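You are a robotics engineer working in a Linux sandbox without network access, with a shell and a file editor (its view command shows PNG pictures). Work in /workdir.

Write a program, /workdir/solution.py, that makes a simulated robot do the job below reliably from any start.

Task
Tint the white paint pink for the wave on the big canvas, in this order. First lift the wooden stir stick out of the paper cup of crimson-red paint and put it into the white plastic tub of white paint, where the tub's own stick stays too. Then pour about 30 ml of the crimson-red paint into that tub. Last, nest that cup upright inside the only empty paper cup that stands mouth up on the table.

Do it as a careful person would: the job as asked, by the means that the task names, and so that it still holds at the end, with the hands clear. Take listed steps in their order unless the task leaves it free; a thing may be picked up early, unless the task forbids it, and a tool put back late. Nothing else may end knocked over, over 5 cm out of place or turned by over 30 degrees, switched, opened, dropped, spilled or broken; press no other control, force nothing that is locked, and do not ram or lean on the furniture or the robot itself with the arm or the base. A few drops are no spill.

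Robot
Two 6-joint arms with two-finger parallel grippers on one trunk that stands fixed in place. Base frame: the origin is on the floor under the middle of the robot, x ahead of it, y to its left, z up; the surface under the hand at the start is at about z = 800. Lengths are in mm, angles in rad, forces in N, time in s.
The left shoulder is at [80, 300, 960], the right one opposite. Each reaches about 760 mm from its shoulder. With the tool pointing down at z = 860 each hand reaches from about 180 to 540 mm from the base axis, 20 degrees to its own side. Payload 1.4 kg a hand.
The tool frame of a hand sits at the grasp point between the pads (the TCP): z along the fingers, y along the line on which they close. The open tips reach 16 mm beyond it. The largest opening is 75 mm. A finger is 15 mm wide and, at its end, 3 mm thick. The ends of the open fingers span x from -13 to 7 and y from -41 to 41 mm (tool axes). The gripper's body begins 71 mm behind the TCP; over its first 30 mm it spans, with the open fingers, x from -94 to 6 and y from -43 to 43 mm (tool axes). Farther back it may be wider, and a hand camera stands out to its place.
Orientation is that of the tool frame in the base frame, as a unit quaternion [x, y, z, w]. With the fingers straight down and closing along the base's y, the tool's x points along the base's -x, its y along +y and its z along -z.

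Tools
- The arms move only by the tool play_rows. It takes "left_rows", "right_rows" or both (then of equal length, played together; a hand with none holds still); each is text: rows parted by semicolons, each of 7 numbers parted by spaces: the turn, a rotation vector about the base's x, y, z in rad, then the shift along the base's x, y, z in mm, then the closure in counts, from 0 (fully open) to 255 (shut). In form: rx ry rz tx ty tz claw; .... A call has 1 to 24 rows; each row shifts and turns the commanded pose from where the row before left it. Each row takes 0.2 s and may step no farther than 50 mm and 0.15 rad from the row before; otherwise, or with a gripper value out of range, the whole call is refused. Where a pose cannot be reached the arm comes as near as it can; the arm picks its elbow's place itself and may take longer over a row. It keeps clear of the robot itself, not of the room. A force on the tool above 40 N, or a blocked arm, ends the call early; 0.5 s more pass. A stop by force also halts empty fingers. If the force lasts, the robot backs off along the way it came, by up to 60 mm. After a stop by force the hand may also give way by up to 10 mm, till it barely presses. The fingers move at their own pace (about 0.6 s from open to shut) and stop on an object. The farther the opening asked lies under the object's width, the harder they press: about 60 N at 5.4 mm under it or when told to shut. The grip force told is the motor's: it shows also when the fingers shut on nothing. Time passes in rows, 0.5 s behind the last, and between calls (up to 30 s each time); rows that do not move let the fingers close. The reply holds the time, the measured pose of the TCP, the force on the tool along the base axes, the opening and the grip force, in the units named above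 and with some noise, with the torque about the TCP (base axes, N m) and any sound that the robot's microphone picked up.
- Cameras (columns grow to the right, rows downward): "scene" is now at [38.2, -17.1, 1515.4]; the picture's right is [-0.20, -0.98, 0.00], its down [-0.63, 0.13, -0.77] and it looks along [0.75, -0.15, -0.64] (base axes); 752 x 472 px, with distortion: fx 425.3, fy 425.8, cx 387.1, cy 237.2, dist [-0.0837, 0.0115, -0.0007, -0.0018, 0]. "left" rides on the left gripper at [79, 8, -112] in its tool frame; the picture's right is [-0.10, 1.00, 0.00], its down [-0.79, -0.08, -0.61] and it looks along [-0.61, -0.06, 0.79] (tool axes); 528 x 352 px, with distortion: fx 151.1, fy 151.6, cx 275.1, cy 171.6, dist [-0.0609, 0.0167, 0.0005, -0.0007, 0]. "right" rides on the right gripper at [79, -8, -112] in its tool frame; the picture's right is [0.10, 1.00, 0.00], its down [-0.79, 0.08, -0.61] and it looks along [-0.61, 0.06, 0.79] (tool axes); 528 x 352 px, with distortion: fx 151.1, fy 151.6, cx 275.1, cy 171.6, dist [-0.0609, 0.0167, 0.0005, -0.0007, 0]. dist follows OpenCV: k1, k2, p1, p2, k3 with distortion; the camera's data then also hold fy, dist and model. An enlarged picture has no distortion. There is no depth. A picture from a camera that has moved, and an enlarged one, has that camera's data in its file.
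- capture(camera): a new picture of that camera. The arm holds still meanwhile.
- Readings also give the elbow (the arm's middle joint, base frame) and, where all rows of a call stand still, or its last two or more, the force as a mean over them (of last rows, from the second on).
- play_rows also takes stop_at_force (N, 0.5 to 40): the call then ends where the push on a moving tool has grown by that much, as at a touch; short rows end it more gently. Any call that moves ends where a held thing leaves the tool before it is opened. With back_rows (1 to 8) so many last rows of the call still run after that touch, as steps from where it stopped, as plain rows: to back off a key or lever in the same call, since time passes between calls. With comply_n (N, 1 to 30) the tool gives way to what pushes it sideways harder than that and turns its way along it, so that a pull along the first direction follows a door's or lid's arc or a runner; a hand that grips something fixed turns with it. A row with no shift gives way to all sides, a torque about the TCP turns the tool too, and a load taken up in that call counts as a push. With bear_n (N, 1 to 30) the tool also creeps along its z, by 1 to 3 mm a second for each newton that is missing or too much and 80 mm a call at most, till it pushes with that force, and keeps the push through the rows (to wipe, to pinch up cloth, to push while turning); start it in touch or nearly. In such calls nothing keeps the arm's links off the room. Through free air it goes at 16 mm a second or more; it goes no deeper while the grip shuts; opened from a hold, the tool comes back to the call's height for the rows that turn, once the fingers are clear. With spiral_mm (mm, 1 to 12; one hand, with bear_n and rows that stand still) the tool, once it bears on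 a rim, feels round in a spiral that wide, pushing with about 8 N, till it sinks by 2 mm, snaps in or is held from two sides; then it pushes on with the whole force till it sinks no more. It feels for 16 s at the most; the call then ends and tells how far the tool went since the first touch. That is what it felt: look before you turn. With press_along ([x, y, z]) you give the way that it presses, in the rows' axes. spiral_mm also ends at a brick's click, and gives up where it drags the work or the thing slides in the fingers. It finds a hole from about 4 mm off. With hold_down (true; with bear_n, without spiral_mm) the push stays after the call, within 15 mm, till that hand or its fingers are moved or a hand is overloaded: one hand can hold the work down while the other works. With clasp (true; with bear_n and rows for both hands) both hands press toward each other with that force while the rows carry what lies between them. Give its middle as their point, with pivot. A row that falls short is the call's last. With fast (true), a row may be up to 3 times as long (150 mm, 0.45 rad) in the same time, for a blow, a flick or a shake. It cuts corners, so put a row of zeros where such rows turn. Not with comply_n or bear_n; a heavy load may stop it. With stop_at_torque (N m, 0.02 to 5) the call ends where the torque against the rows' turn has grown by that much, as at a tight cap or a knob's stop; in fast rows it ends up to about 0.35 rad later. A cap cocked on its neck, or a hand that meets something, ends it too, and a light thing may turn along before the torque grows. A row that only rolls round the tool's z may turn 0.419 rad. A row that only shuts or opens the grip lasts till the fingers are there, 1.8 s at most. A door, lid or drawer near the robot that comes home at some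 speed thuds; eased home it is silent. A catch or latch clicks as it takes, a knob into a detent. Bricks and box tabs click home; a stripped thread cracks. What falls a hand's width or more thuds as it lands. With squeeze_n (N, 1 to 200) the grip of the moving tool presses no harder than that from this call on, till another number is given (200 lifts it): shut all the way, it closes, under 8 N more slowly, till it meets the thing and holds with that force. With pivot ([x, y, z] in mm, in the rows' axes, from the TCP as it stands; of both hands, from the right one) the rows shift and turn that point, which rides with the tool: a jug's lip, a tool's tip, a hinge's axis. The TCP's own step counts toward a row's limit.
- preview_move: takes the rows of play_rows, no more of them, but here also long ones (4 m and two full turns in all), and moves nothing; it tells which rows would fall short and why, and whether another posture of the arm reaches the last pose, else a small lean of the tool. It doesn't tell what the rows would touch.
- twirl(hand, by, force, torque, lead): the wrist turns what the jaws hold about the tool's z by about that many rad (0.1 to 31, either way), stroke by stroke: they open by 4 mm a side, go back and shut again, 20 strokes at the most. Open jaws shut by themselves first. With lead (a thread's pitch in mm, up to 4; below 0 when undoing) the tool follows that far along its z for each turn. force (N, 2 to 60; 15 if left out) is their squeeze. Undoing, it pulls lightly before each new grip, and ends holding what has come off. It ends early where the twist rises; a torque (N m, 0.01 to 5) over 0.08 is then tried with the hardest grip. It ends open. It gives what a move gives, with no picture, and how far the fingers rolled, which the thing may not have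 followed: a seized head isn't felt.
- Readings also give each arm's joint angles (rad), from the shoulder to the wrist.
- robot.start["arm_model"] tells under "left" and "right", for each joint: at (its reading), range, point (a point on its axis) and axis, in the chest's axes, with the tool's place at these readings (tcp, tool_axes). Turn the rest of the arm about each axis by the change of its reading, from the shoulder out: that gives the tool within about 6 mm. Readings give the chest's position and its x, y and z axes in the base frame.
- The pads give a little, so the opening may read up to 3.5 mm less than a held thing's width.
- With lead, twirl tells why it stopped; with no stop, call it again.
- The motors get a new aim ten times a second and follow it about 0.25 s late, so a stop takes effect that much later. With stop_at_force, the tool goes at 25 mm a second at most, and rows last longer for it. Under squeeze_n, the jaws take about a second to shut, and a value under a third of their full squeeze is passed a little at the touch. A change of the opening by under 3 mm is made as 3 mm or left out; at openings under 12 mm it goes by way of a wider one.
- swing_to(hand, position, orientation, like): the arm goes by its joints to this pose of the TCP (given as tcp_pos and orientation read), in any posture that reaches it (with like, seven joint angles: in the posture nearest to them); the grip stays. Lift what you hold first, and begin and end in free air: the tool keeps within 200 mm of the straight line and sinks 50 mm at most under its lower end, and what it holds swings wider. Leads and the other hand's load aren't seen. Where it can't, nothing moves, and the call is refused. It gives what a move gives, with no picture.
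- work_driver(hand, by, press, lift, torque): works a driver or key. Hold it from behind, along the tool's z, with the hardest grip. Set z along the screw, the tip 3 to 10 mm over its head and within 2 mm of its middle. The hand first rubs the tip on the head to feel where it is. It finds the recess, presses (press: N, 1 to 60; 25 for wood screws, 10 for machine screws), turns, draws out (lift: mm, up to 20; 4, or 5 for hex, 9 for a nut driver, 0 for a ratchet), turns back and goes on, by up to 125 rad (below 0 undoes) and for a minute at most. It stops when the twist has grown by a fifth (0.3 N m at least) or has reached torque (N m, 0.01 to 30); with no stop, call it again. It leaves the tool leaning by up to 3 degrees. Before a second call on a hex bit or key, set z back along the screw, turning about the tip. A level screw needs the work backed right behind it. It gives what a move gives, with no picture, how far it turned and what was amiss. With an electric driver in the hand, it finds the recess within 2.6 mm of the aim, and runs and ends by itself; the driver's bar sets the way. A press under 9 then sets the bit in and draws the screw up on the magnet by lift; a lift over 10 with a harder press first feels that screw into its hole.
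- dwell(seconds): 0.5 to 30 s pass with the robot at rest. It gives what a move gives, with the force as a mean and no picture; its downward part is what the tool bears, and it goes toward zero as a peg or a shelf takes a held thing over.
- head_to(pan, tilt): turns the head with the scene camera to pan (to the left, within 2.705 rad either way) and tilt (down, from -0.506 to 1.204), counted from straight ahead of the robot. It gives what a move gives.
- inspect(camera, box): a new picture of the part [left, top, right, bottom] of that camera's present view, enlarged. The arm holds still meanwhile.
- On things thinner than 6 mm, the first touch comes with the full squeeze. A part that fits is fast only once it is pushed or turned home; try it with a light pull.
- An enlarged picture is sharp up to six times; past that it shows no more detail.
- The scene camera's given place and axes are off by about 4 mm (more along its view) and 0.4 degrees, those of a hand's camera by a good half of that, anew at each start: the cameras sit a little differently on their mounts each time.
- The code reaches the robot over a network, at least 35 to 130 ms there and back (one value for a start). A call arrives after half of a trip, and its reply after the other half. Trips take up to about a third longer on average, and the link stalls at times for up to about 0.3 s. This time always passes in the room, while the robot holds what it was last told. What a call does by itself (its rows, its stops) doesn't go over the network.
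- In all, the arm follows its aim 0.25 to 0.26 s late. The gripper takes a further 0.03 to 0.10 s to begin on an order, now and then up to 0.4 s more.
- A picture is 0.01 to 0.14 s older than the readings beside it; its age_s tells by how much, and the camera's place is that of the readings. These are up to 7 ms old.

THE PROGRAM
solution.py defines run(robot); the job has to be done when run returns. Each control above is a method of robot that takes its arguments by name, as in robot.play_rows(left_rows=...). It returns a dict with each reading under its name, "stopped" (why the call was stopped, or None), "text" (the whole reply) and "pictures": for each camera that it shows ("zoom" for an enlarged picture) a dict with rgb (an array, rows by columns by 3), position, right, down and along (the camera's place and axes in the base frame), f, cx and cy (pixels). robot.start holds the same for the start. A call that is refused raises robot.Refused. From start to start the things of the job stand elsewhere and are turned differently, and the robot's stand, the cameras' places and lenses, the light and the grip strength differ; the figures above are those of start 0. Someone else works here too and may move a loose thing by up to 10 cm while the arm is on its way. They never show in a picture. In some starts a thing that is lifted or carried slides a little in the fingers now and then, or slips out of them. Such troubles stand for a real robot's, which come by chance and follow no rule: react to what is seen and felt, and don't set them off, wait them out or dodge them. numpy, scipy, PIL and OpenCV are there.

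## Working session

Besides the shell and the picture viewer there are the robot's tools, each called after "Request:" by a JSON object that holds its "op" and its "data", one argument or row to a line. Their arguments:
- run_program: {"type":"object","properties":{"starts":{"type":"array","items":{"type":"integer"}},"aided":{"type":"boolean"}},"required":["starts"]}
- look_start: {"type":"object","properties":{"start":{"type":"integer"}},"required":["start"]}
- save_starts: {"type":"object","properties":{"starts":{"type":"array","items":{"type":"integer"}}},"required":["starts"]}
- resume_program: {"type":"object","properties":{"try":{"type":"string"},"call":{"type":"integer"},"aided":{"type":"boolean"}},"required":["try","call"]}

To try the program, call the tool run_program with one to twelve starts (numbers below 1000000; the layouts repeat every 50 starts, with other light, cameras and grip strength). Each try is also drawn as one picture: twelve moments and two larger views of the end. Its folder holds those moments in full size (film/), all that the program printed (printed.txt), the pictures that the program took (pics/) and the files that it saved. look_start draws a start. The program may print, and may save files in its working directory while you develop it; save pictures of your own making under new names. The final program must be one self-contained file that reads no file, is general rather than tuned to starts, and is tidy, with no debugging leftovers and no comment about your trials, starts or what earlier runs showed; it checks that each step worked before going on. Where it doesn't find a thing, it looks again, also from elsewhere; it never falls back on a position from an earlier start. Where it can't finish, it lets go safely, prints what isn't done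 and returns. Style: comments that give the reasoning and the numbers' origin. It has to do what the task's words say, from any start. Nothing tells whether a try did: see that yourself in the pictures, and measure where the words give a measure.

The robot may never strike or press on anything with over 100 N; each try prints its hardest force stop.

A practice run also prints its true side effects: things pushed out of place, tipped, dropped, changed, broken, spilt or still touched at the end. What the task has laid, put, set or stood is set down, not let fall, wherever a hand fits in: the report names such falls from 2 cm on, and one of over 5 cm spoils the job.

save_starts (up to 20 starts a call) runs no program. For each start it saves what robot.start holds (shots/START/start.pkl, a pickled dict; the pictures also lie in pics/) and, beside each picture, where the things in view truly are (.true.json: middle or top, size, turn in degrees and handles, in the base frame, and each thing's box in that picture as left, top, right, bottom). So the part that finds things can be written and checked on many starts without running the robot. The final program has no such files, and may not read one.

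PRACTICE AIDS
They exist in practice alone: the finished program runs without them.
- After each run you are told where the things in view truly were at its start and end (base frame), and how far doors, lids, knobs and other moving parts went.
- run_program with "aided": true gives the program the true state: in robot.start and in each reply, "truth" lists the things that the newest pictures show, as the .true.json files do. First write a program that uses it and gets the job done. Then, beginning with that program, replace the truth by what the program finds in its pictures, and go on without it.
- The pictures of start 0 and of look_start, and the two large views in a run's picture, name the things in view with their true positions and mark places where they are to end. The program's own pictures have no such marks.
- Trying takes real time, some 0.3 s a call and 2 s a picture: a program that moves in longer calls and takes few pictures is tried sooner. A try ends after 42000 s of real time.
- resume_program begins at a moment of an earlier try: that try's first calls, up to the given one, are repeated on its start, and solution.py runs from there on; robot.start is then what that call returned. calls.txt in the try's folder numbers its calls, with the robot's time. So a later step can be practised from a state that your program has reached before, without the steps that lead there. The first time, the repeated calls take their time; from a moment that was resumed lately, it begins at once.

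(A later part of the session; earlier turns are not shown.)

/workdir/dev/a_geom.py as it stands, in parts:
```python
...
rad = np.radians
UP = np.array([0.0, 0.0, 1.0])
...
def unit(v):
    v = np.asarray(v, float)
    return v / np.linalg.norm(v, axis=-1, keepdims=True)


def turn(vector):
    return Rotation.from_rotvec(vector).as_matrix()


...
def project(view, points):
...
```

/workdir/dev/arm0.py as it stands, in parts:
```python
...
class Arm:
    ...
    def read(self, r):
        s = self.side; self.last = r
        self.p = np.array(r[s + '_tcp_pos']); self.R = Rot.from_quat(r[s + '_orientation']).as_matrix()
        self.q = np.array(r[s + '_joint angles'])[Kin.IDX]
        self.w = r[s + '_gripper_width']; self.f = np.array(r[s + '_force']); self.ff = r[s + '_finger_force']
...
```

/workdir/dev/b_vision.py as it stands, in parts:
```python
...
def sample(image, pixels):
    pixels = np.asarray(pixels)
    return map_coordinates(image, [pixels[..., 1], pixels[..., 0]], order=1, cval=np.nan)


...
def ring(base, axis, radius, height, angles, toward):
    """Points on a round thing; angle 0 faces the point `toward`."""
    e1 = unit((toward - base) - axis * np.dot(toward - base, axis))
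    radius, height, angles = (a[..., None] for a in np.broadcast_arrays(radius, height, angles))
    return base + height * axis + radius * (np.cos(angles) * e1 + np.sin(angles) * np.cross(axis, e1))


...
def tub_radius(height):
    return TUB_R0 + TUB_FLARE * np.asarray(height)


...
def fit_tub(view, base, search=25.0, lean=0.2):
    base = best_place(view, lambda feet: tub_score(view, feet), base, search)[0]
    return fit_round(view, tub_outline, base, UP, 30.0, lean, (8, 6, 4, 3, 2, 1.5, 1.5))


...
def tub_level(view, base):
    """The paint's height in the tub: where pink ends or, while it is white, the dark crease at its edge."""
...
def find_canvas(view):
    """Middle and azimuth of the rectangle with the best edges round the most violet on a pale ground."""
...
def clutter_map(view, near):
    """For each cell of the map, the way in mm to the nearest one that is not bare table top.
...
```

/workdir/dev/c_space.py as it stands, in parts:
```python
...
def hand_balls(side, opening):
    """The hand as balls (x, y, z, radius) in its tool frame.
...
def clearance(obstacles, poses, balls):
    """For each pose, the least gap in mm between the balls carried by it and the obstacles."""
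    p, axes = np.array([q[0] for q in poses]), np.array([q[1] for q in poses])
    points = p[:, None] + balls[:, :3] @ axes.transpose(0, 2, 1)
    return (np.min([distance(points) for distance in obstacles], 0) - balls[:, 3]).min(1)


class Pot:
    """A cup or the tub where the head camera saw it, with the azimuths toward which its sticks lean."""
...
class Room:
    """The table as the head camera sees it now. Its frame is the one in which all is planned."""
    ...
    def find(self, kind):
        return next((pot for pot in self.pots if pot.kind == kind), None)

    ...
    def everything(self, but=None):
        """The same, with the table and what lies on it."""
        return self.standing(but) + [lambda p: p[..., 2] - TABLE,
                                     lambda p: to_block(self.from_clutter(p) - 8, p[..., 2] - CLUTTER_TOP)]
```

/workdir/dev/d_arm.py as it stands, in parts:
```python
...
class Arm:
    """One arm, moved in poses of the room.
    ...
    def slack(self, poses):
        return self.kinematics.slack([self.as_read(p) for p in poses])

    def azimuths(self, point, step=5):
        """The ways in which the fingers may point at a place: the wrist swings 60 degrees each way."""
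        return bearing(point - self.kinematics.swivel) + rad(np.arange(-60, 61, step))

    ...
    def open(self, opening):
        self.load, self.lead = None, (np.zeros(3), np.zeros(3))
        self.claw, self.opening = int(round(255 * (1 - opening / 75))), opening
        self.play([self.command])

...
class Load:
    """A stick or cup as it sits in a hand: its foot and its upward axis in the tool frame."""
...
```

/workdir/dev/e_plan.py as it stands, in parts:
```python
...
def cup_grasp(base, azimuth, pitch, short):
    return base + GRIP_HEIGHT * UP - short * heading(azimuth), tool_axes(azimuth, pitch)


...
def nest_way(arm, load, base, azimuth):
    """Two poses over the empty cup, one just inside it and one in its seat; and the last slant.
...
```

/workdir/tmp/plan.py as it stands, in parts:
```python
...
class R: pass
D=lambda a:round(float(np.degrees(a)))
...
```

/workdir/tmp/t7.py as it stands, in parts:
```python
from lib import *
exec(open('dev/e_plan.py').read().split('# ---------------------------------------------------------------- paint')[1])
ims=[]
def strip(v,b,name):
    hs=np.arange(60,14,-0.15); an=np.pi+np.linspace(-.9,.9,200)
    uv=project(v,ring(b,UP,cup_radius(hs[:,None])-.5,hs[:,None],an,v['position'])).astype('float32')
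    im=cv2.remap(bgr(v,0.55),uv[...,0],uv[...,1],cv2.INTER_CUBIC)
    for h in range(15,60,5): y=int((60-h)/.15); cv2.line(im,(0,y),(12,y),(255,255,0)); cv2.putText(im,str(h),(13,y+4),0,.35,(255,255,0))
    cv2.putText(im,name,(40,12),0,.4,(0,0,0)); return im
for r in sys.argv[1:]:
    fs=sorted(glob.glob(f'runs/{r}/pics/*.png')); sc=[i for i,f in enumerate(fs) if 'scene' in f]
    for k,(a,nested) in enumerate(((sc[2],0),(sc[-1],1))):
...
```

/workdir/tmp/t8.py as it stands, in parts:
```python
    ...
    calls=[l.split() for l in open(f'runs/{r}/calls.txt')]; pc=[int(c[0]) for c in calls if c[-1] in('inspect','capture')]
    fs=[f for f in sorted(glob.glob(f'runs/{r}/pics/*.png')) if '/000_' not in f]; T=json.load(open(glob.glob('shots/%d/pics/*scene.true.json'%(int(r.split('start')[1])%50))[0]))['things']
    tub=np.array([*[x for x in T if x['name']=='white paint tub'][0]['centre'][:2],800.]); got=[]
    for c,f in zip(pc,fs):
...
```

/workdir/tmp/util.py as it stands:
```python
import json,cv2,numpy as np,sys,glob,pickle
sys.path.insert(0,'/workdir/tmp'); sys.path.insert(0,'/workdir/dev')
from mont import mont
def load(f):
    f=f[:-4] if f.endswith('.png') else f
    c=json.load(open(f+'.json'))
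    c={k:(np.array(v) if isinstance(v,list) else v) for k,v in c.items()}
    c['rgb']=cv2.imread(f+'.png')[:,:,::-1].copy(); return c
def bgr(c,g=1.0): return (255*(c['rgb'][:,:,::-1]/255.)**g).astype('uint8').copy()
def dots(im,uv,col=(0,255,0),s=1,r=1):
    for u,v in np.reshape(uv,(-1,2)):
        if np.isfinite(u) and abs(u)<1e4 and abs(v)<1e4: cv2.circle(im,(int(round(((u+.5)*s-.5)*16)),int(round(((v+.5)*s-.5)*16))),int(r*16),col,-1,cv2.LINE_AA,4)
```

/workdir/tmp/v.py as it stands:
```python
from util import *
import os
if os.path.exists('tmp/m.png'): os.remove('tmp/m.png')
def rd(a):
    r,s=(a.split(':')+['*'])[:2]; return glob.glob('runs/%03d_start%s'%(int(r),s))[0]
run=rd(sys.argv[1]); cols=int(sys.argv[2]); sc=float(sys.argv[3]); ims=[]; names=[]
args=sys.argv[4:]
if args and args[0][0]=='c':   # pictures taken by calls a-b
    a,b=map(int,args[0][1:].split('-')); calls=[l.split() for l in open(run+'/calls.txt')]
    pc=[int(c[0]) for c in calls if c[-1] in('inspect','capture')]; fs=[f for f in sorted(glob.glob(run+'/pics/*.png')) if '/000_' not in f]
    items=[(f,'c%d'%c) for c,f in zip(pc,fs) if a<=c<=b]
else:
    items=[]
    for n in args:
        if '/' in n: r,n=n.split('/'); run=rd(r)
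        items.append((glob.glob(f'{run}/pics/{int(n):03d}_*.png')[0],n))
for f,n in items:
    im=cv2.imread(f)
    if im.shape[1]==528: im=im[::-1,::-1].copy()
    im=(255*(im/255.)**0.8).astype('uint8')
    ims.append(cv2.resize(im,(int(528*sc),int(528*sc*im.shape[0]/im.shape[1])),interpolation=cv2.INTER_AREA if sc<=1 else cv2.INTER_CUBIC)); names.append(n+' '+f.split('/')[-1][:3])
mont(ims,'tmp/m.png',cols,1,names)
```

```bash
cd /workdir/tmp; cat lib.py | head -40; cat > t9.py <<'E'
from lib import *
exec(open('dev/e_plan.py').read().split('# ---------------------------------------------------------------- paint')[1])
ims=[]
for r in sys.argv[1:]:
    r=r.replace('runs/','')
    fs=[f for f in sorted(glob.glob(f'runs/{r}/pics/*.png')) if '/000_' not in f]; T=json.load(open(glob.glob('shots/%d/pics/*scene.true.json'%(int(r.split('start')[1])%50))[0]))['things']
    tub=np.array([*[x for x in T if x['name']=='white paint tub'][0]['centre'][:2],800.]); got=[]
    for f in fs:
        if 'scene' in f: continue
        v=load(f)
        if v['rgb'].shape[1]==528 or np.linalg.norm(project(v,tub+75*UP)-[376,236])>70: continue
        b,_,seen=fit_tub(v,tub,lean=1e-4)
        if seen>.6: got.append((f[-12:-9],v,b,seen))
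    out=[]
    for c,v,b,s in got:
        lv=tub_level(v,b)
        g=np.stack(np.meshgrid(np.arange(-45,45.),np.arange(-45,45.),[lv]),-1).reshape(-1,3); g=g[np.hypot(g[:,0],g[:,1])<45]+b
        d=unit(v['position']-g); at=g+d*((b[2]+108-g[:,2])/d[:,2])[:,None]; g=g[np.linalg.norm((at-b)[:,:2],axis=1)<50]
        px=project(v,g); rgb=np.stack([sample(v['rgb'][...,k].astype(float),px) for k in range(3)],1)
        w=ring(b,UP,tub_radius(np.array([[88.],[92],[96]]))-.5,np.array([[88.],[92],[96]]),np.pi+np.linspace(-1,1,60),v['position']).reshape(-1,3)
        wr=np.stack([sample(v['rgb'][...,k].astype(float),project(v,w)) for k in range(3)],1)
        k=np.median(np.log(rgb[:,0]/rgb[:,1]))-np.median(np.log(wr[:,0]/wr[:,1]))
        out.append('%s %.1f(%.2f) %.3f'%(c,lv,s,k))
    print(r,' | '.join(out))
E
cd ..; python3 tmp/t9.py runs/027_start10 runs/028_start{0,5,7,10,15} runs/032_start{0,9,11,12,13,16,20,33} runs/033*; python3 tmp/t7.py 027_start10 028_start{0,5,7,10,15} 032_start{0,9,11,12,13,16,20,33} 033_start{9,16}
```

```text
from util import *
for _f in ('a_geom','b_vision'): exec(open(f'/workdir/dev/{_f}.py').read())
np.set_printoptions(suppress=True,precision=2,linewidth=200)
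S9=(1,8,14,20,30,38,15,26,33,37)
def truth9(s): return json.load(open(f'runs/009_start{s}/truth.json'))
def foot(t,n): return np.array([*t[n]['centre'][:2],800.])
def draw(v,curves,g=0.8,s=1):
    im=bgr(v,g)
    if s!=1: im=cv2.resize(im,None,fx=s,fy=s,interpolation=cv2.INTER_CUBIC)
    for c in curves: dots(im,project(v,c[0] if isinstance(c,tuple) else c),(0,0,255),s,1.0)
    return im
def plot(series,w=700,h=350,ylim=None):
    im=np.full((h,w,3),255,np.uint8); X=np.concatenate([s[0] for s in series]); Y=np.concatenate([s[1] for s in series])
    x0,x1=np.nanmin(X),np.nanmax(X); y0,y1=ylim or (np.nanmin(Y),np.nanmax(Y))
    for k,(x,y) in enumerate(series):
        col=[int(c) for c in cv2.cvtColor(np.uint8([[[k*37%180,255,200]]]),cv2.COLOR_HSV2BGR)[0,0]]
        p=np.stack([40+(np.array(x)-x0)/(x1-x0)*(w-50),h-20-(np.nan_to_num(y)-y0)/(y1-y0)*(h-30)],1)
        cv2.polylines(im,[(p*16).astype('int32')],False,col,1,cv2.LINE_AA,4)
    for t in np.linspace(0,1,7):
        cv2.putText(im,'%.4g'%(x0+t*(x1-x0)),(int(25+t*(w-60)),h-4),0,.4,(0,0,0)); cv2.putText(im,'%.3g'%(y0+t*(y1-y0)),(0,int(h-18-t*(h-30))),0,.4,(0,0,0))
    return im
027_start10 014 64.6(0.93) -0.016 | 042 64.5(0.93) -0.015 | 067 63.7(0.90) -0.017 | 123 67.2(0.93) 0.268 | 147 67.1(0.89) 0.258 | 170 67.2(0.87) 0.259 | 195 67.1(0.87) 0.257 | 218 67.1(0.87) 0.259 | 235 67.1(0.87) 0.256 | 246 67.1(0.89) 0.256 | 257 67.1(0.88) 0.259
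028_start0 016 64.4(0.93) -0.012 | 048 64.5(0.91) -0.011 | 071 63.8(0.90) -0.012 | 127 64.1(0.90) -0.011 | 176 67.4(0.86) 0.306 | 210 67.3(0.87) 0.296
028_start5 015 64.5(0.76) -0.001 | 046 64.4(0.66) -0.001 | 070 63.7(0.77) -0.001 | 123 65.9(0.77) 0.187 | 146 68.2(0.75) 0.330 | 181 68.2(0.75) 0.297
028_start7 015 64.5(0.83) 0.000 | 045 64.6(0.78) 0.002 | 069 63.8(0.80) 0.001 | 121 67.8(0.79) 0.323 | 152 67.7(0.78) 0.297
028_start10 014 64.6(0.93) -0.017 | 045 64.5(0.87) -0.017 | 070 63.8(0.89) -0.016 | 121 66.6(0.91) 0.247 | 144 67.7(0.87) 0.319 | 174 67.6(0.87) 0.298
028_start15 014 64.7(0.95) 0.003 | 051 64.6(0.95) 0.002 | 076 64.0(0.96) 0.000 | 124 64.1(0.93) 0.002 | 168 63.9(0.95) 0.002 | 220 67.6(0.91) 0.323 | 253 67.6(0.91) 0.315
032_start0 014 64.4(0.92) -0.008 | 044 64.5(0.91) -0.006 | 067 63.9(0.88) -0.008 | 115 64.1(0.89) -0.007 | 165 68.2(0.87) 0.316 | 197 68.2(0.85) 0.318
032_start9 014 64.3(0.87) -0.007 | 045 64.5(0.85) -0.008 | 067 63.5(0.87) -0.008 | 128 67.4(0.85) 0.275 | 160 67.4(0.85) 0.276
032_start11 014 64.5(0.86) -0.010 | 044 64.6(0.83) -0.008 | 067 63.6(0.85) -0.010 | 119 67.6(0.63) 0.271 | 129 67.5(0.81) 0.241 | 162 67.6(0.82) 0.244
032_start12 015 64.4(0.83) -0.003 | 045 64.1(0.75) -0.004 | 069 63.8(0.80) -0.003 | 122 67.3(0.79) 0.285 | 154 67.3(0.79) 0.292
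032_start13 014 64.6(0.85) -0.002 | 045 63.8(0.84) -0.002 | 069 63.7(0.87) -0.002 | 126 67.4(0.85) 0.273 | 157 67.4(0.85) 0.253
032_start16 015 64.9(0.85) -0.000 | 045 64.7(0.81) 0.002 | 070 63.6(0.83) -0.000 | 123 66.9(0.82) 0.285 | 145 69.0(0.80) 0.441 | 174 69.1(0.83) 0.403
032_start20 014 64.6(0.97) 0.001 | 044 64.6(0.97) -0.001 | 069 63.8(0.95) -0.002 | 121 63.9(0.96) -0.001 | 170 66.8(0.93) 0.215 | 190 69.1(0.91) 0.325 | 222 69.1(0.97) 0.300
032_start33 014 64.4(0.90) 0.008 | 048 64.9(0.88) 0.010 | 072 63.7(0.90) 0.009 | 122 67.2(0.63) 0.334 | 133 67.3(0.84) 0.272 | 167 67.3(0.85) 0.274
033_start16 015 65.1(0.84) -0.000 | 045 63.9(0.81) -0.000 | 071 63.7(0.83) -0.001 | 116 79.9(0.62) -0.003 | 119 51.6(0.65) 0.057 | 121 79.9(0.64) 0.091 | 123 79.9(0.61) 0.132 | 125 51.2(0.63) 0.183 | 129 79.9(0.62) 0.203 | 151 67.1(0.80) 0.325
033_start9 014 64.3(0.87) -0.008 | 046 64.5(0.91) -0.007 | 069 63.5(0.87) -0.008 | 158 67.5(0.85) 0.283
[(22, 39), (24, 44), (26, 49), (28, 54), (30, 59), (32, 64), (34, 69), (36, 75), (38, 80), (40, 86), (42, 91), (44, 97), (46, 103), (48, 109), (50, 115)]/workdir/tmp/t9.py:22: RuntimeWarning: divide by zero encountered in divide
  k=np.median(np.log(rgb[:,0]/rgb[:,1]))-np.median(np.log(wr[:,0]/wr[:,1]))
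```

View /workdir/tmp/m.png

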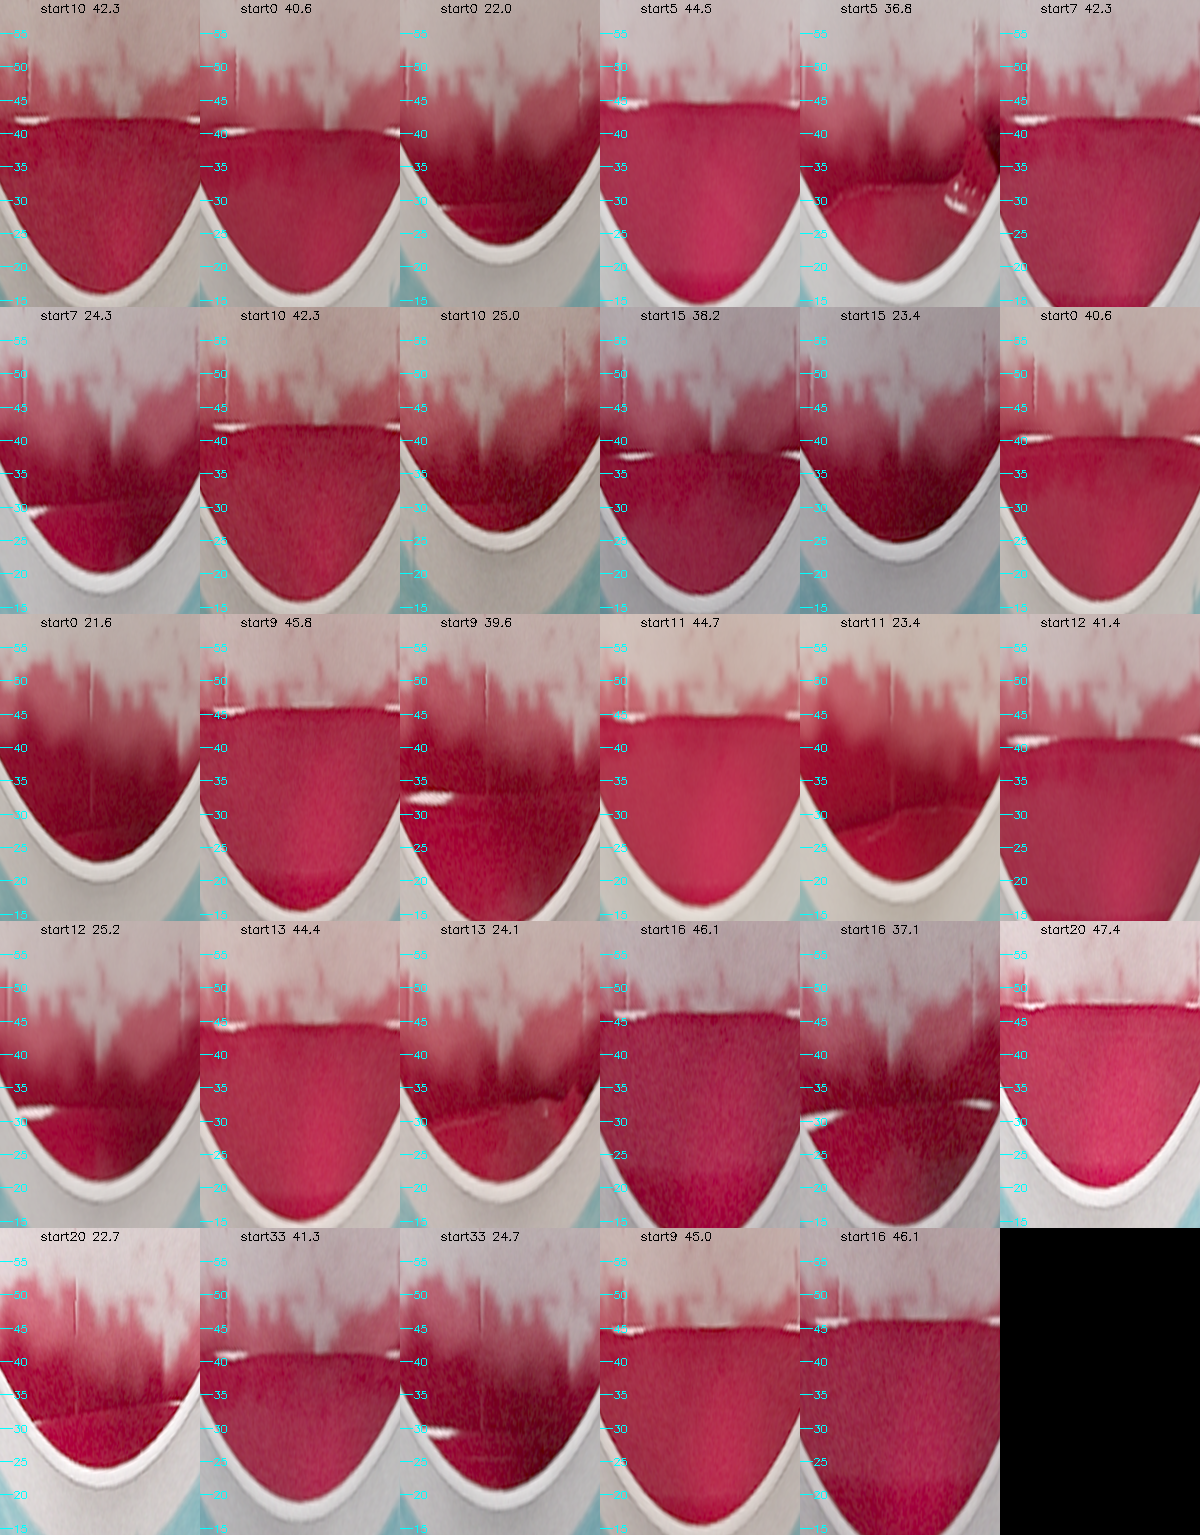

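```bash
cd /workdir; sed -n '/release stick/,$p' runs/032_start2/log.txt | cut -c1-330 | head -40; echo; sed -n '/release stick/,$p' runs/032_start38/log.txt | grep -v TRUTH | cut -c1-200 | head -50; cat tmp/t2.py; cat tmp/mock.py
```

```text
 48 release stick [ 494.4 -201.4  805.7] tilt 19.6
 49    TRUTH magenta stir stick [491.0, -178.0, 864.0] 107.0 54 [803.0, 924.0]
 50    TRUTH magenta stir stick [493.0, -180.0, 864.0] 109.0 52 [804.0, 923.0]
 51 reach l [ 320.  430. 1040.] az10 p45 miss [-0.  -0.7 -1.2] tw [0.1 0.2 0. ] lead [0. 0. 0.] slack 163
 57 survey [('other', [784.0, -66.0], [184.0], 39.0, 0), ('red', [697.0, -123.0], [], 43.0, 0), ('empty', [721.0, 90.0], [], 24.6, 0), ('other', [911.0, -87.0], [166.0], 41.2, 0), ('tub', [512.0, -185.0], [142.0, 112.0], 63.5, 414)]
 57 survey [('other', [784.0, -66.0], [184.0], 39.0, 0), ('red', [697.0, -123.0], [], 43.0, 0), ('empty', [721.0, 90.0], [], 24.6, 0), ('other', [911.0, -87.0], [166.0], 41.2, 0), ('tub', [512.0, -185.0], [142.0, 112.0], 63.5, 414)]
 57 survey [('other', [784.0, -66.0], [184.0], 39.0, 0), ('red', [697.0, -123.0], [], 43.0, 0), ('empty', [721.0, 90.0], [], 24.6, 0), ('other', [911.0, -87.0], [166.0], 41.2, 0), ('tub', [512.0, -185.0], [142.0, 112.0], 63.5, 414)]
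 59 reach r [ 563.8  -80.9 1001.5] az-17 p19 miss [0.4 0.9 0.1] tw [ 0.4 -0.1  0.4] lead [0. 0. 0.] slack 111
 62    weak fit_round 0.33
 62   sight [ 76.5  33.3 -29.9] ax [4.4 4.7] off [-93.7 -51.5  13.2] twist [ 4.7 -4.4  0. ] tcp-base [-226.    -8.4  214.6]
 62 TROUBLE 62 the cup is out of this arm's reach
 65 reach r [ 320. -430. 1040.] az-10 p45 miss [-0.5 -2.2  0.7] tw [-0.2 -0.3 -0.2] lead [ 0.4  1.8 -0.5] slack 168
 71 survey [('other', [784.0, -66.0], [184.0], 39.0, 0), ('red', [697.0, -123.0], [], 43.0, 0), ('empty', [721.0, 90.0], [], 24.3, 0), ('other', [911.0, -87.0], [166.0], 41.2, 0), ('tub', [512.0, -185.0], [142.0, 112.0], 63.7, 411)]
 71 survey [('other', [784.0, -66.0], [184.0], 39.0, 0), ('red', [697.0, -123.0], [], 43.0, 0), ('empty', [721.0, 90.0], [], 24.3, 0), ('other', [911.0, -87.0], [166.0], 41.2, 0), ('tub', [512.0, -185.0], [142.0, 112.0], 63.7, 411)]
 71 TROUBLE 71 no arm has a clear way
 74 reach r [ 320. -430. 1040.] az-10 p45 miss [ 0. -0. -0.] tw [ 0.3 -0.1  0.2] lead [0. 0. 0.] slack 167
 80 survey [('other', [784.0, -66.0], [184.0], 39.1, 0), ('red', [697.0, -123.0], [], 43.0, 0), ('empty', [721.0, 90.0], [], 24.4, 0), ('other', [911.0, -87.0], [166.0], 41.2, 0), ('tub', [512.0, -185.0], [142.0, 112.0], 63.7, 412)]
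 80 survey [('other', [784.0, -66.0], [184.0], 39.1, 0), ('red', [697.0, -123.0], [], 43.0, 0), ('empty', [721.0, 90.0], [], 24.4, 0), ('other', [911.0, -87.0], [166.0], 41.2, 0), ('tub', [512.0, -185.0], [142.0, 112.0], 63.7, 412)]
 80 TROUBLE 80 no arm has a clear way
 83 reach r [ 320. -430. 1040.] az-10 p45 miss [ 0.1 -0.4 -0.4] tw [0.3 0.2 0.1] lead [0. 0. 0.] slack 166
 89 survey [('other', [784.0, -66.0], [184.0], 39.0, 0), ('red', [697.0, -123.0], [], 43.0, 0), ('empty', [721.0, 90.0], [], 23.9, 0), ('other', [911.0, -87.0], [166.0], 41.3, 0), ('tub', [512.0, -185.0], [142.0, 112.0], 63.8, 412)]
 89 survey [('other', [784.0, -66.0], [184.0], 39.0, 0), ('red', [697.0, -123.0], [], 43.0, 0), ('empty', [721.0, 90.0], [], 23.9, 0), ('other', [911.0, -87.0], [166.0], 41.3, 0), ('tub', [512.0, -185.0], [142.0, 112.0], 63.8, 412)]
 89 TROUBLE 89 no arm has a clear way
 92 reach r [ 320. -430. 1040.] az-10 p45 miss [ 0.9 -0.6 -0.2] tw [ 0.  -0.1 -0.1] lead [0. 0. 0.] slack 166
 98 survey [('other', [784.0, -66.0], [184.0], 39.0, 0), ('red', [697.0, -123.0], [], 43.0, 0), ('empty', [721.0, 90.0], [], 24.5, 0), ('other', [911.0, -87.0], [166.0], 41.2, 0), ('tub', [512.0, -185.0], [144.0, 112.0], 63.8, 413)]
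 98 survey [('other', [784.0, -66.0], [184.0], 39.0, 0), ('red', [697.0, -123.0], [], 43.0, 0), ('empty', [721.0, 90.0], [], 24.5, 0), ('other', [911.0, -87.0], [166.0], 41.2, 0), ('tub', [512.0, -185.0], [144.0, 112.0], 63.8, 413)]
 98 TROUBLE 98 no arm has a clear way
101 reach r [ 320. -430. 1040.] az-10 p45 miss [-0.3 -0.1 -0.9] tw [0.1 0.2 0.1] lead [0. 0. 0.] slack 167
107 survey [('other', [784.0, -66.0], [184.0], 39.0, 0), ('red', [697.0, -123.0], [], 43.0, 0), ('empty', [721.0, 90.0], [], 24.4, 0), ('other', [911.0, -87.0], [166.0], 41.3, 0), ('tub', [512.0, -185.0], [142.0, 112.0], 63.8, 413)]
108 reach r [ 320. -430. 1040.] az-10 p45 miss [-0.6 -0.  -1.2] tw [0.1 0.2 0.1] lead [0. 0. 0.] slack 167

 53 release stick [ 503.9 -122.7  811.9] tilt 20.8
 56 reach l [ 320.  430. 1040.] az10 p45 miss [-0.2  0.5 -0.2] tw [-0.3  0.2 -0. ] lead [0. 0. 0.] slack 155
 63 survey [('empty', [820.0, 106.0], [], 23.3, 0), ('other', [787.0, 16.0], [182.0], 25.6, 0), ('red', [700.0, -40.0], [], 39.3, 0), ('other', [915.0, -6.0], [164.0], 41.3, 0), ('empty', [1021.0, -34
 63 survey [('empty', [820.0, 106.0], [], 23.3, 0), ('other', [787.0, 16.0], [182.0], 25.6, 0), ('red', [700.0, -40.0], [], 39.3, 0), ('other', [915.0, -6.0], [164.0], 41.3, 0), ('empty', [1021.0, -34
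 63 survey [('empty', [820.0, 106.0], [], 23.3, 0), ('other', [787.0, 16.0], [182.0], 25.6, 0), ('red', [700.0, -40.0], [], 39.3, 0), ('other', [915.0, -6.0], [164.0], 41.3, 0), ('empty', [1021.0, -34
 65 reach r [609.2 -22.5 989.4] az-11 p24 miss [-0.9  0.6 -0.9] tw [ 0.3  0.  -0. ] lead [0. 0. 0.] slack 48
 68   sight [-7.  26.4  9.2] ax [-0.7 -1.4] off [  9.  -22.1  -8.1] twist [-1.4  0.7  0. ] tcp-base [-82.3  -3.6 181.2]
 70 reach r [653.9 -31.1 925.5] az-11 p24 miss [-1.  -0.3  1. ] tw [ 0.1 -0.  -0.1] lead [0. 0. 0.] slack 35
 72   sight [ 2.  -3.6  0.3] ax [0.5 0.1] off [  6.  -18.6  -8.8] twist [-1.3  0.2 -0. ] tcp-base [-49.9  11.9 125.6]
 75 reach r [661.1 -32.5 884.3] az-11 p24 miss [-0.5 -0.3 -4. ] tw [-0.1  0.1  0. ] lead [ 0.7 -0.2  3.3] slack 36
 77   sight [-1.5  0.8  0.6] ax [-0.4 -0.1] off [  8.  -19.3  -9.2] twist [-1.4  0.6 -0. ] tcp-base [-37.3   6.2  79.8]
 80 reach r [680.8 -36.3 875.3] az-11 p24 miss [-0.3 -0.6  1.5] tw [-0.1  0.3  0.1] lead [1.1 1.3 4.9] slack 25
 82   sight [ 0.7 -0.4  1.7] ax [-0.3 -0.1] off [  7.8 -18.8 -10.8] twist [-1.4  0.9  0. ] tcp-base [-19.5   3.6  75.5]
 84 reach r [696.9 -39.4 868. ] az-11 p24 miss [ 0.  -0.3 -1.3] tw [-0.2  0.3 -0. ] lead [0.6 0.7 1.8] slack 15
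 86   sight [ 0.8 -0.6  0.1] ax [-0. -0.] off [  7.  -18.1 -10.8] twist [-1.4  1.   0. ] tcp-base [-3.7  1.  66.5]
 88 shut r 60.4 [696.7 -38.7 867.3] az-11 p24
 89 STOPPED stopped in row 15 (right hand): the held thing left the tool; the commanded pose is now the measured one
 89    NOTE {'stopped in row 15 (right hand)': 'the held thing left the tool; the commanded pose is now the measured one'}
 89 TROUBLE 89 stopped in row 15 (right hand): the held thing left the tool; the commanded pose is now the measured one
 93 shut r 0.0 [647.3 -30.1 956.6] az-11 p24
 93 release cup [650.4 -31.  889.3] tilt 0.3
 93   true [654.0, -9.0, 839.0] 0 [800.0, 878.0]
 96 reach r [ 320. -430. 1040.] az-10 p45 miss [-0.3 -2.  -1.9] tw [-0.2  0.4  0.1] lead [0.2 1.6 1.5] slack 146
103 survey [('other', [787.0, 16.0], [180.0], 25.1, 0), ('empty', [820.0, 106.0], [], 23.3, 0), ('red', [662.0, -25.0], [], 39.3, 0), ('other', [915.0, -6.0], [164.0], 41.4, 0), ('empty', [1021.0, -34
103 survey [('other', [787.0, 16.0], [180.0], 25.1, 0), ('empty', [820.0, 106.0], [], 23.3, 0), ('red', [662.0, -25.0], [], 39.3, 0), ('other', [915.0, -6.0], [164.0], 41.4, 0), ('empty', [1021.0, -34
105 reach l [610.3  48.9 993.5] az-55 p28 miss [ 0.5  1.5 -1.2] tw [-0.1  0.3  0.3] lead [-0.4 -1.2  0.9] slack 55
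108   sight [-3.4 -4.  -1.3] ax [-0.1 -0.1] off [  3.1 -11.5   2.9] twist [-1.1 -0.4  0. ] tcp-base [-47.   80.2 193.6]
110 reach l [635.8  11.9 928.5] az-55 p28 miss [-1.5 -0.1 -0.1] tw [-0.2  0.1 -0.2] lead [-0.4 -1.2  0.9] slack 49
112   sight [-0.1 -0.3  0.4] ax [ 0.  -0.1] off [  3.2 -11.    2.5] twist [-1.1 -0.4  0. ] tcp-base [-27.3  37.7 127.9]
113 reach l [639.8   6.1 886.8] az-55 p28 miss [-2.2 -0.6  0.8] tw [-0.3  0.  -0.1] lead [-0.4 -1.2  0.9] slack 54
115   sight [-0.2  0.1  0. ] ax [0.  0.1] off [  3.3 -11.2   2.5] twist [-1.1 -0.4  0. ] tcp-base [-24.   30.7  87.4]
116 reach l [650.9  -9.9 876.5] az-55 p28 miss [-0.6 -1.1  0.9] tw [-0.3 -0.1  0.1] lead [-0.4 -1.2  0.9] slack 40
118   sight [-0.1 -0.2  0.7] ax [-0.2  0.4] off [  3.7 -11.5   1.9] twist [-0.7 -0.3  0. ] tcp-base [-10.9  13.8  77.1]
119 reach l [659.9 -23.  868. ] az-55 p28 miss [-0.8  0.   0.8] tw [-0.1  0.  -0.1] lead [-0.4 -1.2  0.9] slack 29
121   sight [ 0.4 -0.3 -0.1] ax [ 0.1 -0.1] off [  3.2 -11.    2. ] twist [-0.8 -0.3  0. ] tcp-base [-3.   2.9 69. ]
124 shut l 59.3 [659.1 -22.9 869.8] az-55 p28
126   load cup [60.7  0.1 35.9] [ -0.4 -26.8] w 59.3
130 reach l [639.7  -1.2 895.4] az-63 p27 miss [ 0.8 -0.2 -2. ] tw [-0.   0.2 -0. ] lead [ 3.9 -0.9  6.9] slack 38
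131 release cup [644.5  -6.  799.5] tilt 0.7
131   true [635.0, 9.0, 840.0] 1 [800.0, 880.0]
135 reach l [ 320.  430. 1040.] az10 p45 miss [-1.1 -0.9  0.4] tw [-0.1 -0.2  0.1] lead [0. 0. 0.] slack 156
142 survey [('empty', [820.0, 106.0], [], 23.3, 0), ('other', [787.0, 16.0], [180.0], 25.9, 0), ('other', [915.0, -6.0], [164.0], 41.4, 0), ('red', [643.0, -8.0], [], 39.1, 0), ('empty', [1021.0, -34.
144 reach l [594.6  68.3 993.5] az-58 p28 miss [-0.5  0.7 -1.2] tw [0.  0.3 0.2] lead [0. 0. 0.] slack 71
147   sight [-0.1  1.  -1.6] ax [ 0.1 -0.3] off [  3.  -11.1   3.2] twist [-1.1 -0.4  0. ] tcp-base [-48.8  77.1 193.6]
149 reach l [618.6  30.2 928.5] az-58 p28 miss [-0.8 -0.3 -0.9] tw [-0.   0.4  0.3] lead [0. 0. 0.] slack 65
151   sight [ 0.1 -0.2  0.1] ax [ 0.1 -0.1] off [  2.8 -10.6   3. ] twist [-1.2 -0.5  0. ] tcp-base [-25.4  38.3 127.3]
152 reach l [622.3  24.2 886.8] az-58 p28 miss [-0.5  1.  -1.9] tw [0.  0.2 0.2] lead [0. 0. 0.] slack 69
154   sight [-0.3  0.2  0.3] ax [-0.1  0.1] off [  3.3 -11.    2.7] twist [-1.1 -0.4  0. ] tcp-base [-20.6  32.8  84.6]
155 reach l [632.6   7.7 876.5] az-58 p28 miss [1.  0.8 0.6] tw [0.  0.2 0.3] lead [0. 0. 0.] slack 56
157   sight [ 0.1 -0.3  0.3] ax [-0.1  0.3] off [  3.2 -11.1   2.6] twist [-0.8 -0.3  0. ] tcp-base [-9.1 16.6 77.1]
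import sys; sys.argv=['x']
exec(open('tmp/plan.py').read().split("if __name__")[0])
f=[f for f in sorted(glob.glob('runs/028_start2/pics/*scene.png'))][2]
v=load(f); room=Room.__new__(Room); room.view=v; room.canvas=find_canvas(v); room.clutter=clutter_map(v,np.array([514,-185,800.])); room.pots=[]
print(room.canvas)
for k,b,l in (('red',[697,-123],[]),('empty',[721,90],[]),('tub',[514,-185],[109]),('other',[784,-66],[186]),('other',[911,-87],[166])):
    p=Pot(k,np.r_[b,800.]); p.leans=list(rad(l)); room.pots.append(p)
r=R(); r.start=pickle.load(open('shots/2/start.pkl','rb')); a=Arm(r,'left')
load_=Load('cup',cup_grasp(0*UP,0,rad(28),3),0*UP,UP); e=room.find('empty')
for az in a.azimuths(e.base)[6:-6:2]:
    w,s=nest_way(a,load_,e.base,az); print(D(az),D(s),a.slack(w).round(),[clearance([d],w,hand_balls('left',75)).min().round() for d in room.everything(e)])
im=np.dstack([np.clip(room.clutter*4,0,255).astype('uint8')]*3); top=(np.nan_to_num(top_view(v,'light',810))*40).clip(0,255).astype('uint8')
mont([im[::-1,::-1].copy(),np.dstack([top]*3)[::-1,::-1].copy()],'tmp/m.png',2,1)
# the whole job on a perfect kinematic robot: reports reach, gaps and how much each sight would show
from util import *
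import time,os
for _f in ('a_geom','b_vision','c_space','d_arm','e_plan','f_job'): exec(open(f'/workdir/dev/{_f}.py').read())
np.set_printoptions(suppress=True,precision=0,linewidth=200)
D=lambda a:round(float(np.degrees(a)))
def ap(g): return 'az%d p%d'%(D(bearing(g[1][:,2])),D(np.arcsin(-g[1][2,2])))
ref=load('runs/009_start14/pics/006_scene.png'); cl=clutter_map(ref,np.array([460,-135,800.]))
W={}; O=[]; V=os.environ.get('V')
def say(x): O.append(x); V and print('    ',x)
class Fake:
    class Refused(Exception): pass
    def __init__(s,start): s.start=start
    def head_to(s,**k): pass
def world(s,rng):
    T=json.load(open(glob.glob(f'shots/{s}/pics/*scene.true.json')[0]))['things']; t={x['name']:x for x in T}
    f=lambda n:np.array([*t[n]['centre'][:2],800.]); red=f('magenta paint cup'); e=np.r_[rng.normal(4,4),rng.normal(0,3),0]
    W.clear(); W.update(canvas=(red*[1,1,0]+[140,-378,0]+e,0.),clutter=np.roll(cl,np.round((red[:2]+e[:2]-[643,-73])/3).astype(int),(0,1)),rng=rng,level=63.7,e=e)
    W['pots']=[[k,b+e,list(rad(l))] for k,b,l in (('red',red,[148]),('empty',f('empty paper cup'),[]),('tub',f('white paint tub'),[109]),('other',red+[86,57,0],[186]),('other',red+[212,36,0],[190]))]
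    if os.environ.get('MOVE'):
        i=rng.integers(0,3)
        for _ in range(200):
            b=W['pots'][i][1]+rng.uniform(40,100)*heading(rng.uniform(0,7)); r=60 if i==2 else 37
            if to_rectangle(b,*W['canvas'],CANVAS_SIZE)>r and all(np.linalg.norm(b-p[1])>r+(62 if p[0]=='tub' else 40) for j,p in enumerate(W['pots']) if j!=i) and W['clutter'][tuple(np.round((b-MAP[0,0])[:2]/3).astype(int))]>r-10:
                say('move %s %s'%(W['pots'][i][0],(b-W['pots'][i][1])[:2])); W['pots'][i][1]=b; break
def _room(s,robot,canvas=None):
    s.canvas,s.clutter,s.pots=W['canvas'],W['clutter'],[]
    for k,b,l in W['pots']:
        if k!='held': p=Pot(k,b); p.leans=list(l); p.seen=b; p.level=W['level'] if k=='tub' else 42; p.wood=100*len(l); s.pots.append(p)
Room.__init__=_room
Room.zoom=lambda s,p:(None,p.base,1)
tub_level=lambda v,b:W['level']
fit_stick=lambda v,f,t,*a:(f,t,1)
Arm.against_friction=lambda s,p,a,b:p
Arm.calibrate=lambda s:None
Arm.look=lambda s,*a:None
Arm.rest=lambda s,t=1:W.update(level=67.5) if t==5 else None
def _play(s,cmds,**o):
    sl=s.kinematics.slack(cmds); where=sys._getframe(1)
    while where.f_code.co_name in ('go','reach','travel','_play'): where=where.f_back
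    ln=where.f_lineno; where=where.f_code.co_name
    if sl.min()<-8: say('SLACK %.0f in %s:%d'%(sl.min(),where,ln))
    room=W['job'].room
    if room:
        poses=[(p+s.offset,s.twist@a) for p,a in cmds]; near=min(room.pots,key=lambda p:np.linalg.norm((p.base-poses[-1][0])[:2]))
        g=clearance(room.everything(near if where in('take_stick','take_cup','lower_into','let_go','open','stand_stick') else None),poses,hand_balls(s.side,s.width if s.load else s.opening)).min()
        if g<0: say('GAP %.0f in %s:%d'%(g,where,ln))
        if s.load and where not in('take_stick','lower_into','stand_stick'):
            g=clearance(room.standing(),poses,s.load.balls).min()
            if g<0: say('LOADGAP %.0f in %s:%d'%(g,where,ln))
    s.read=s.command=cmds[-1]
Arm.play=_play
def _shut(s):
    if not s.load: s.width=14.5 if s.opening<50 else 58.
Arm.shut=_shut
_g=Arm.grasp
def _grasp(s,kind,f,a):
    _g(s,kind,f,a); say('%s %s %s'%(kind,s.side[0],ap(s.pose)))
    if kind=='cup': W['pots'][0][0]='held'
    else: W['pots'][0][2]=[]
Arm.grasp=_grasp
_o=Arm.open
def _open(s,o):
    if s.load:
        f,a=s.load.place(s.pose)
        if s.load.kind=='stick': W['pots'][2][2].append(bearing(a)); say('set '+ap(s.pose))
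        elif f[2]>815: W['pots'][1][0]='nested red'; say('nest %s h%.0f sl%d'%(ap(s.pose),f[2]-800,D(np.arccos(min(a[2],1)))))
        else: W['pots'][0][:2]='red',f*[1,1,0]+[0,0,800]; say('down %s'%(f[:2]))
    _o(s,o)
Arm.open=_open
def _sight(s,arm,pot,within=15,needed=True):
    sh=pot.share_shown(arm.view_from(arm.pose,s.room.standing(pot)))
    if sh<0.40: say('SH%.2f %s z%.0f'%(sh,sys._getframe(1).f_code.co_name[:5],arm.pose[0][2]))
    r=W['rng']; k=arm.side
    if k not in W: W[k]=(r.normal(0,4,3)+W['e'],r.normal(0,rad(1.3),3)*[1,1,0])
    out=heading(bearing(arm.pose[0]-arm.kinematics.swivel)); far=np.linalg.norm((arm.pose[0]-arm.kinematics.swivel)[:2])/700
    arm.offset=W[k][0]+r.normal(0,1.5,3)-8*far*UP; arm.twist=turn(W[k][1]+rad(1.5)*far*np.cross(UP,out))
Job.sight=_sight
def _cl(s,arm):
    if os.environ.get('SLIDE') and W['rng'].random()<0.2:
        l=arm.load; t=turn([0,rad(W['rng'].uniform(-10,10)),0]); ax=t@l.axis; f=t@l.foot-W['rng'].uniform(0,4)*ax
        arm.load=Load(l.kind,(np.zeros(3),np.eye(3)),f,ax); say('slide')
Job.check_load=_cl
_tip=Job.tip
def _t(s,arm,last):
    _tip(s,arm,last); p=plan_pour(arm,s.room,last)[1]; say('pour az%d as%d m%d'%(D(p[0]),D(p[1]-p[0]),p[2]) if p else 'pour')
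Job.tip=_t
_ji=Job.__init__
def _j(s,r): _ji(s,r); W['job']=s
Job.__init__=_j
_ti=Trouble.__init__
def _tinit(s,*a):
    f=sys._getframe(1); n=[]
    while f and len(n)<4: n.append('%s:%d'%(f.f_code.co_name,f.f_lineno)); f=f.f_back
    if 'reach so' in a[0]:
        k=sys._getframe(1).f_locals['knots']; km=sys._getframe(1).f_locals['self'].kinematics
        say('@'+'<'.join(n)+str([(p[0],ap(p)) for p in k[-1:]])+str(km.slack(k))+str(np.degrees(km.solve(k[-1:])[0])))
    _ti(s,*a)
Trouble.__init__=_tinit
import builtins
if __name__=='__main__':
    seed=int(os.environ.get('SEED',0)); pr=builtins.print
    for s in map(int,sys.argv[1:]):
        O.clear(); t0=time.time(); world(s,np.random.default_rng([s,seed]))
        print=lambda *a:(pr(*a) if V else O.append(' '.join(map(str,a)).upper()))
        run(Fake(pickle.load(open(f'shots/{s}/start.pkl','rb'))))
        o=[x for i,x in enumerate(O) if x not in O[:i] and not x.startswith('DONE')]
        pr(s,'; '.join(o),'%.0fs'%(time.time()-t0),flush=True)
```

```bash
cd /workdir; python3 tmp/v.py 032:2 2 1 c60-62 ; cat > tmp/t3.py <<'E'
import sys; sys.argv=['x']
exec(open('tmp/plan.py').read().split("if __name__")[0])
f=[f for f in sorted(glob.glob('runs/032_start38/pics/*scene.png'))][2]
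v=load(f); room=Room.__new__(Room); room.view=v; room.canvas=find_canvas(v); room.clutter=clutter_map(v,np.array([514,-102,800.])); room.pots=[]
for k,b,l in (('red',[700,-40],[]),('empty',[820,106],[]),('tub',[517,-102],[109]),('other',[787,16],[186]),('other',[915,-6],[166])):
    p=Pot(k,np.r_[b,800.]); p.leans=list(rad(l)); room.pots.append(p)
r=R(); r.start=pickle.load(open('shots/38/start.pkl','rb')); a=Arm(r,'left'); a.offset=np.array([3,-11,2.]); a.twist=turn(rad([-.8,-.3,0]))
e=room.find('empty')
for p,sh in ((19,8),(19,3),(24,8),(28,3)):
  load_=Load('cup',cup_grasp(0*UP,0,rad(p),sh),0*UP,UP)
  for az in a.azimuths(e.base)[10:-10:2]:
    w,s=nest_way(a,load_,e.base,az); print(p,sh,D(az),D(s),a.slack(w).round(),[round(q[0][2]) for q in w],[D(np.arcsin(-q[1][2,2])) for q in w],min([clearance([d],w,hand_balls('left',75)).min().round() for d in room.everything(e)]))
k=a.kinematics; print(k.swivel,k.shoulder,k.upper,k.fore,k.link,k.wrist,k.limits)
E
python3 tmp/t3.py; python3 - <<'E'
import json,glob,numpy as np
o=[]
for s in range(40):
    t={x['name']:x for x in json.load(open(glob.glob(f'/workdir/shots/{s}/pics/*scene.true.json')[0]))['things']}
    c=np.array(t['empty paper cup']['centre'][:2]); o.append((round(np.linalg.norm(c-[80,300])),s))
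print(sorted(o)[-14:])
E
```

```text
19 8 -24 12 [3. 3. 5. 3.] [977, 955, 927, 904] [13, 7, 7, 7] 11.0
19 8 -14 11 [4. 4. 3. 5.] [977, 955, 928, 902] [14, 8, 9, 8] 16.0
19 8 -4 12 [5. 4. 6. 4.] [977, 955, 927, 904] [13, 7, 7, 7] 15.0
19 3 -24 14 [6. 4. 5. 3.] [977, 955, 927, 907] [11, 5, 5, 5] 11.0
19 3 -14 13 [7. 5. 4. 5.] [977, 956, 928, 906] [12, 6, 7, 6] 15.0
19 3 -4 14 [4. 5. 3. 4.] [977, 955, 928, 907] [12, 5, 6, 5] 14.0
24 8 -24 16 [5. 6. 4. 5.] [976, 953, 926, 907] [14, 8, 9, 8] 9.0
24 8 -14 14 [6. 4. 5. 4.] [976, 954, 926, 906] [15, 10, 10, 10] 24.0
24 8 -4 15 [7. 4. 5. 4.] [976, 954, 926, 906] [14, 9, 9, 9] 23.0
28 3 -24 20 [5. 6. 3. 4.] [975, 953, 925, 911] [14, 8, 9, 8] 10.0
28 3 -14 19 [6. 4. 4. 6.] [976, 954, 926, 911] [15, 10, 10, 9] 27.0
28 3 -4 20 [7. 4. 4. 5.] [975, 953, 925, 911] [14, 9, 9, 8] 25.0
[ 59.9 300.  919. ] [ 20.  959.9] 264.0368156147927 252.2677545783448 74.04201999999991 [ -44.     0.  -166.3] [[-1.5  2.1]
 [ 0.   3.1]
 [-1.5  1.5]
 [ 0.   3.1]
 [-2.1  2.1]]
[(677, 24), (678, 22), (681, 4), (687, 13), (694, 1), (698, 33), (714, 3), (716, 20), (717, 29), (740, 0), (740, 15), (743, 37), (746, 10), (752, 38)]
```

View /workdir/tmp/m.png

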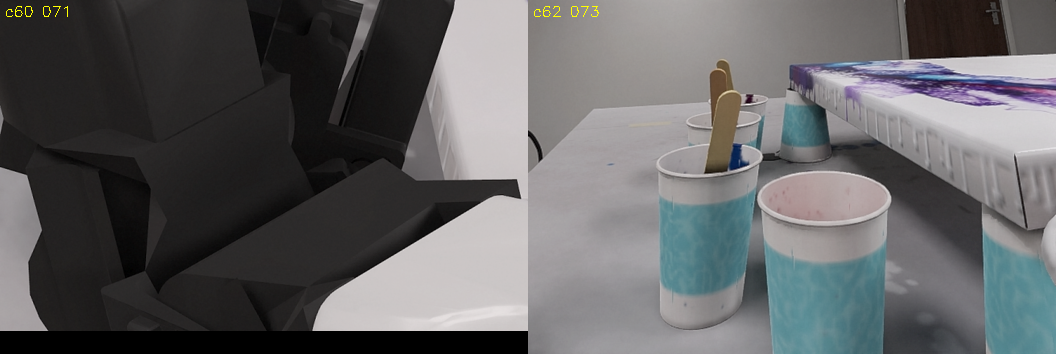

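```bash
cd /workdir; python3 - <<'E'
import glob,re,numpy as np
rows=[]
for f in sorted(glob.glob('runs/0[2-3]*/log.txt')):
    for l in open(f):
        m=re.search(r'sight \[(.*?)\] ax \[(.*?)\] off \[(.*?)\] twist \[(.*?)\]',l)
        if m:
            d,a,o,t=[np.array(x.split(),float) for x in m.groups()]; rows.append((np.linalg.norm(o),np.linalg.norm(t),np.linalg.norm(d),f[5:-8],l.split()[0]))
print(len(rows))
for k in range(3): print([(round(r[k]),r[3],r[4]) for r in sorted(rows,key=lambda r:-r[k])[:12]])
E
```

```text
442
[(108, '032_start2', '62'), (32, '032_start20', '64'), (31, '032_start20', '74'), (29, '032_start20', '29'), (29, '027_start15', '18'), (29, '032_start20', '173'), (29, '032_start20', '18'), (29, '032_start20', '25'), (28, '032_start20', '77'), (28, '032_start20', '178'), (28, '028_start15', '204'), (28, '032_start20', '69')]
[(7, '032_start16', '109'), (7, '032_start16', '112'), (6, '032_start2', '62'), (6, '028_start2', '73'), (6, '028_start2', '70'), (6, '028_start2', '76'), (6, '028_start2', '119'), (6, '028_start2', '106'), (6, '028_start2', '116'), (6, '028_start2', '122'), (6, '028_start2', '79'), (6, '028_start2', '165')]
[(89, '032_start2', '62'), (34, '032_start13', '18'), (32, '032_start20', '64'), (32, '032_start20', '18'), (31, '027_start2', '40'), (29, '032_start38', '68'), (29, '032_start33', '18'), (26, '027_start15', '18'), (24, '032_start11', '18'), (23, '028_start15', '18'), (22, '032_start38', '19'), (22, '032_start12', '19')]
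```

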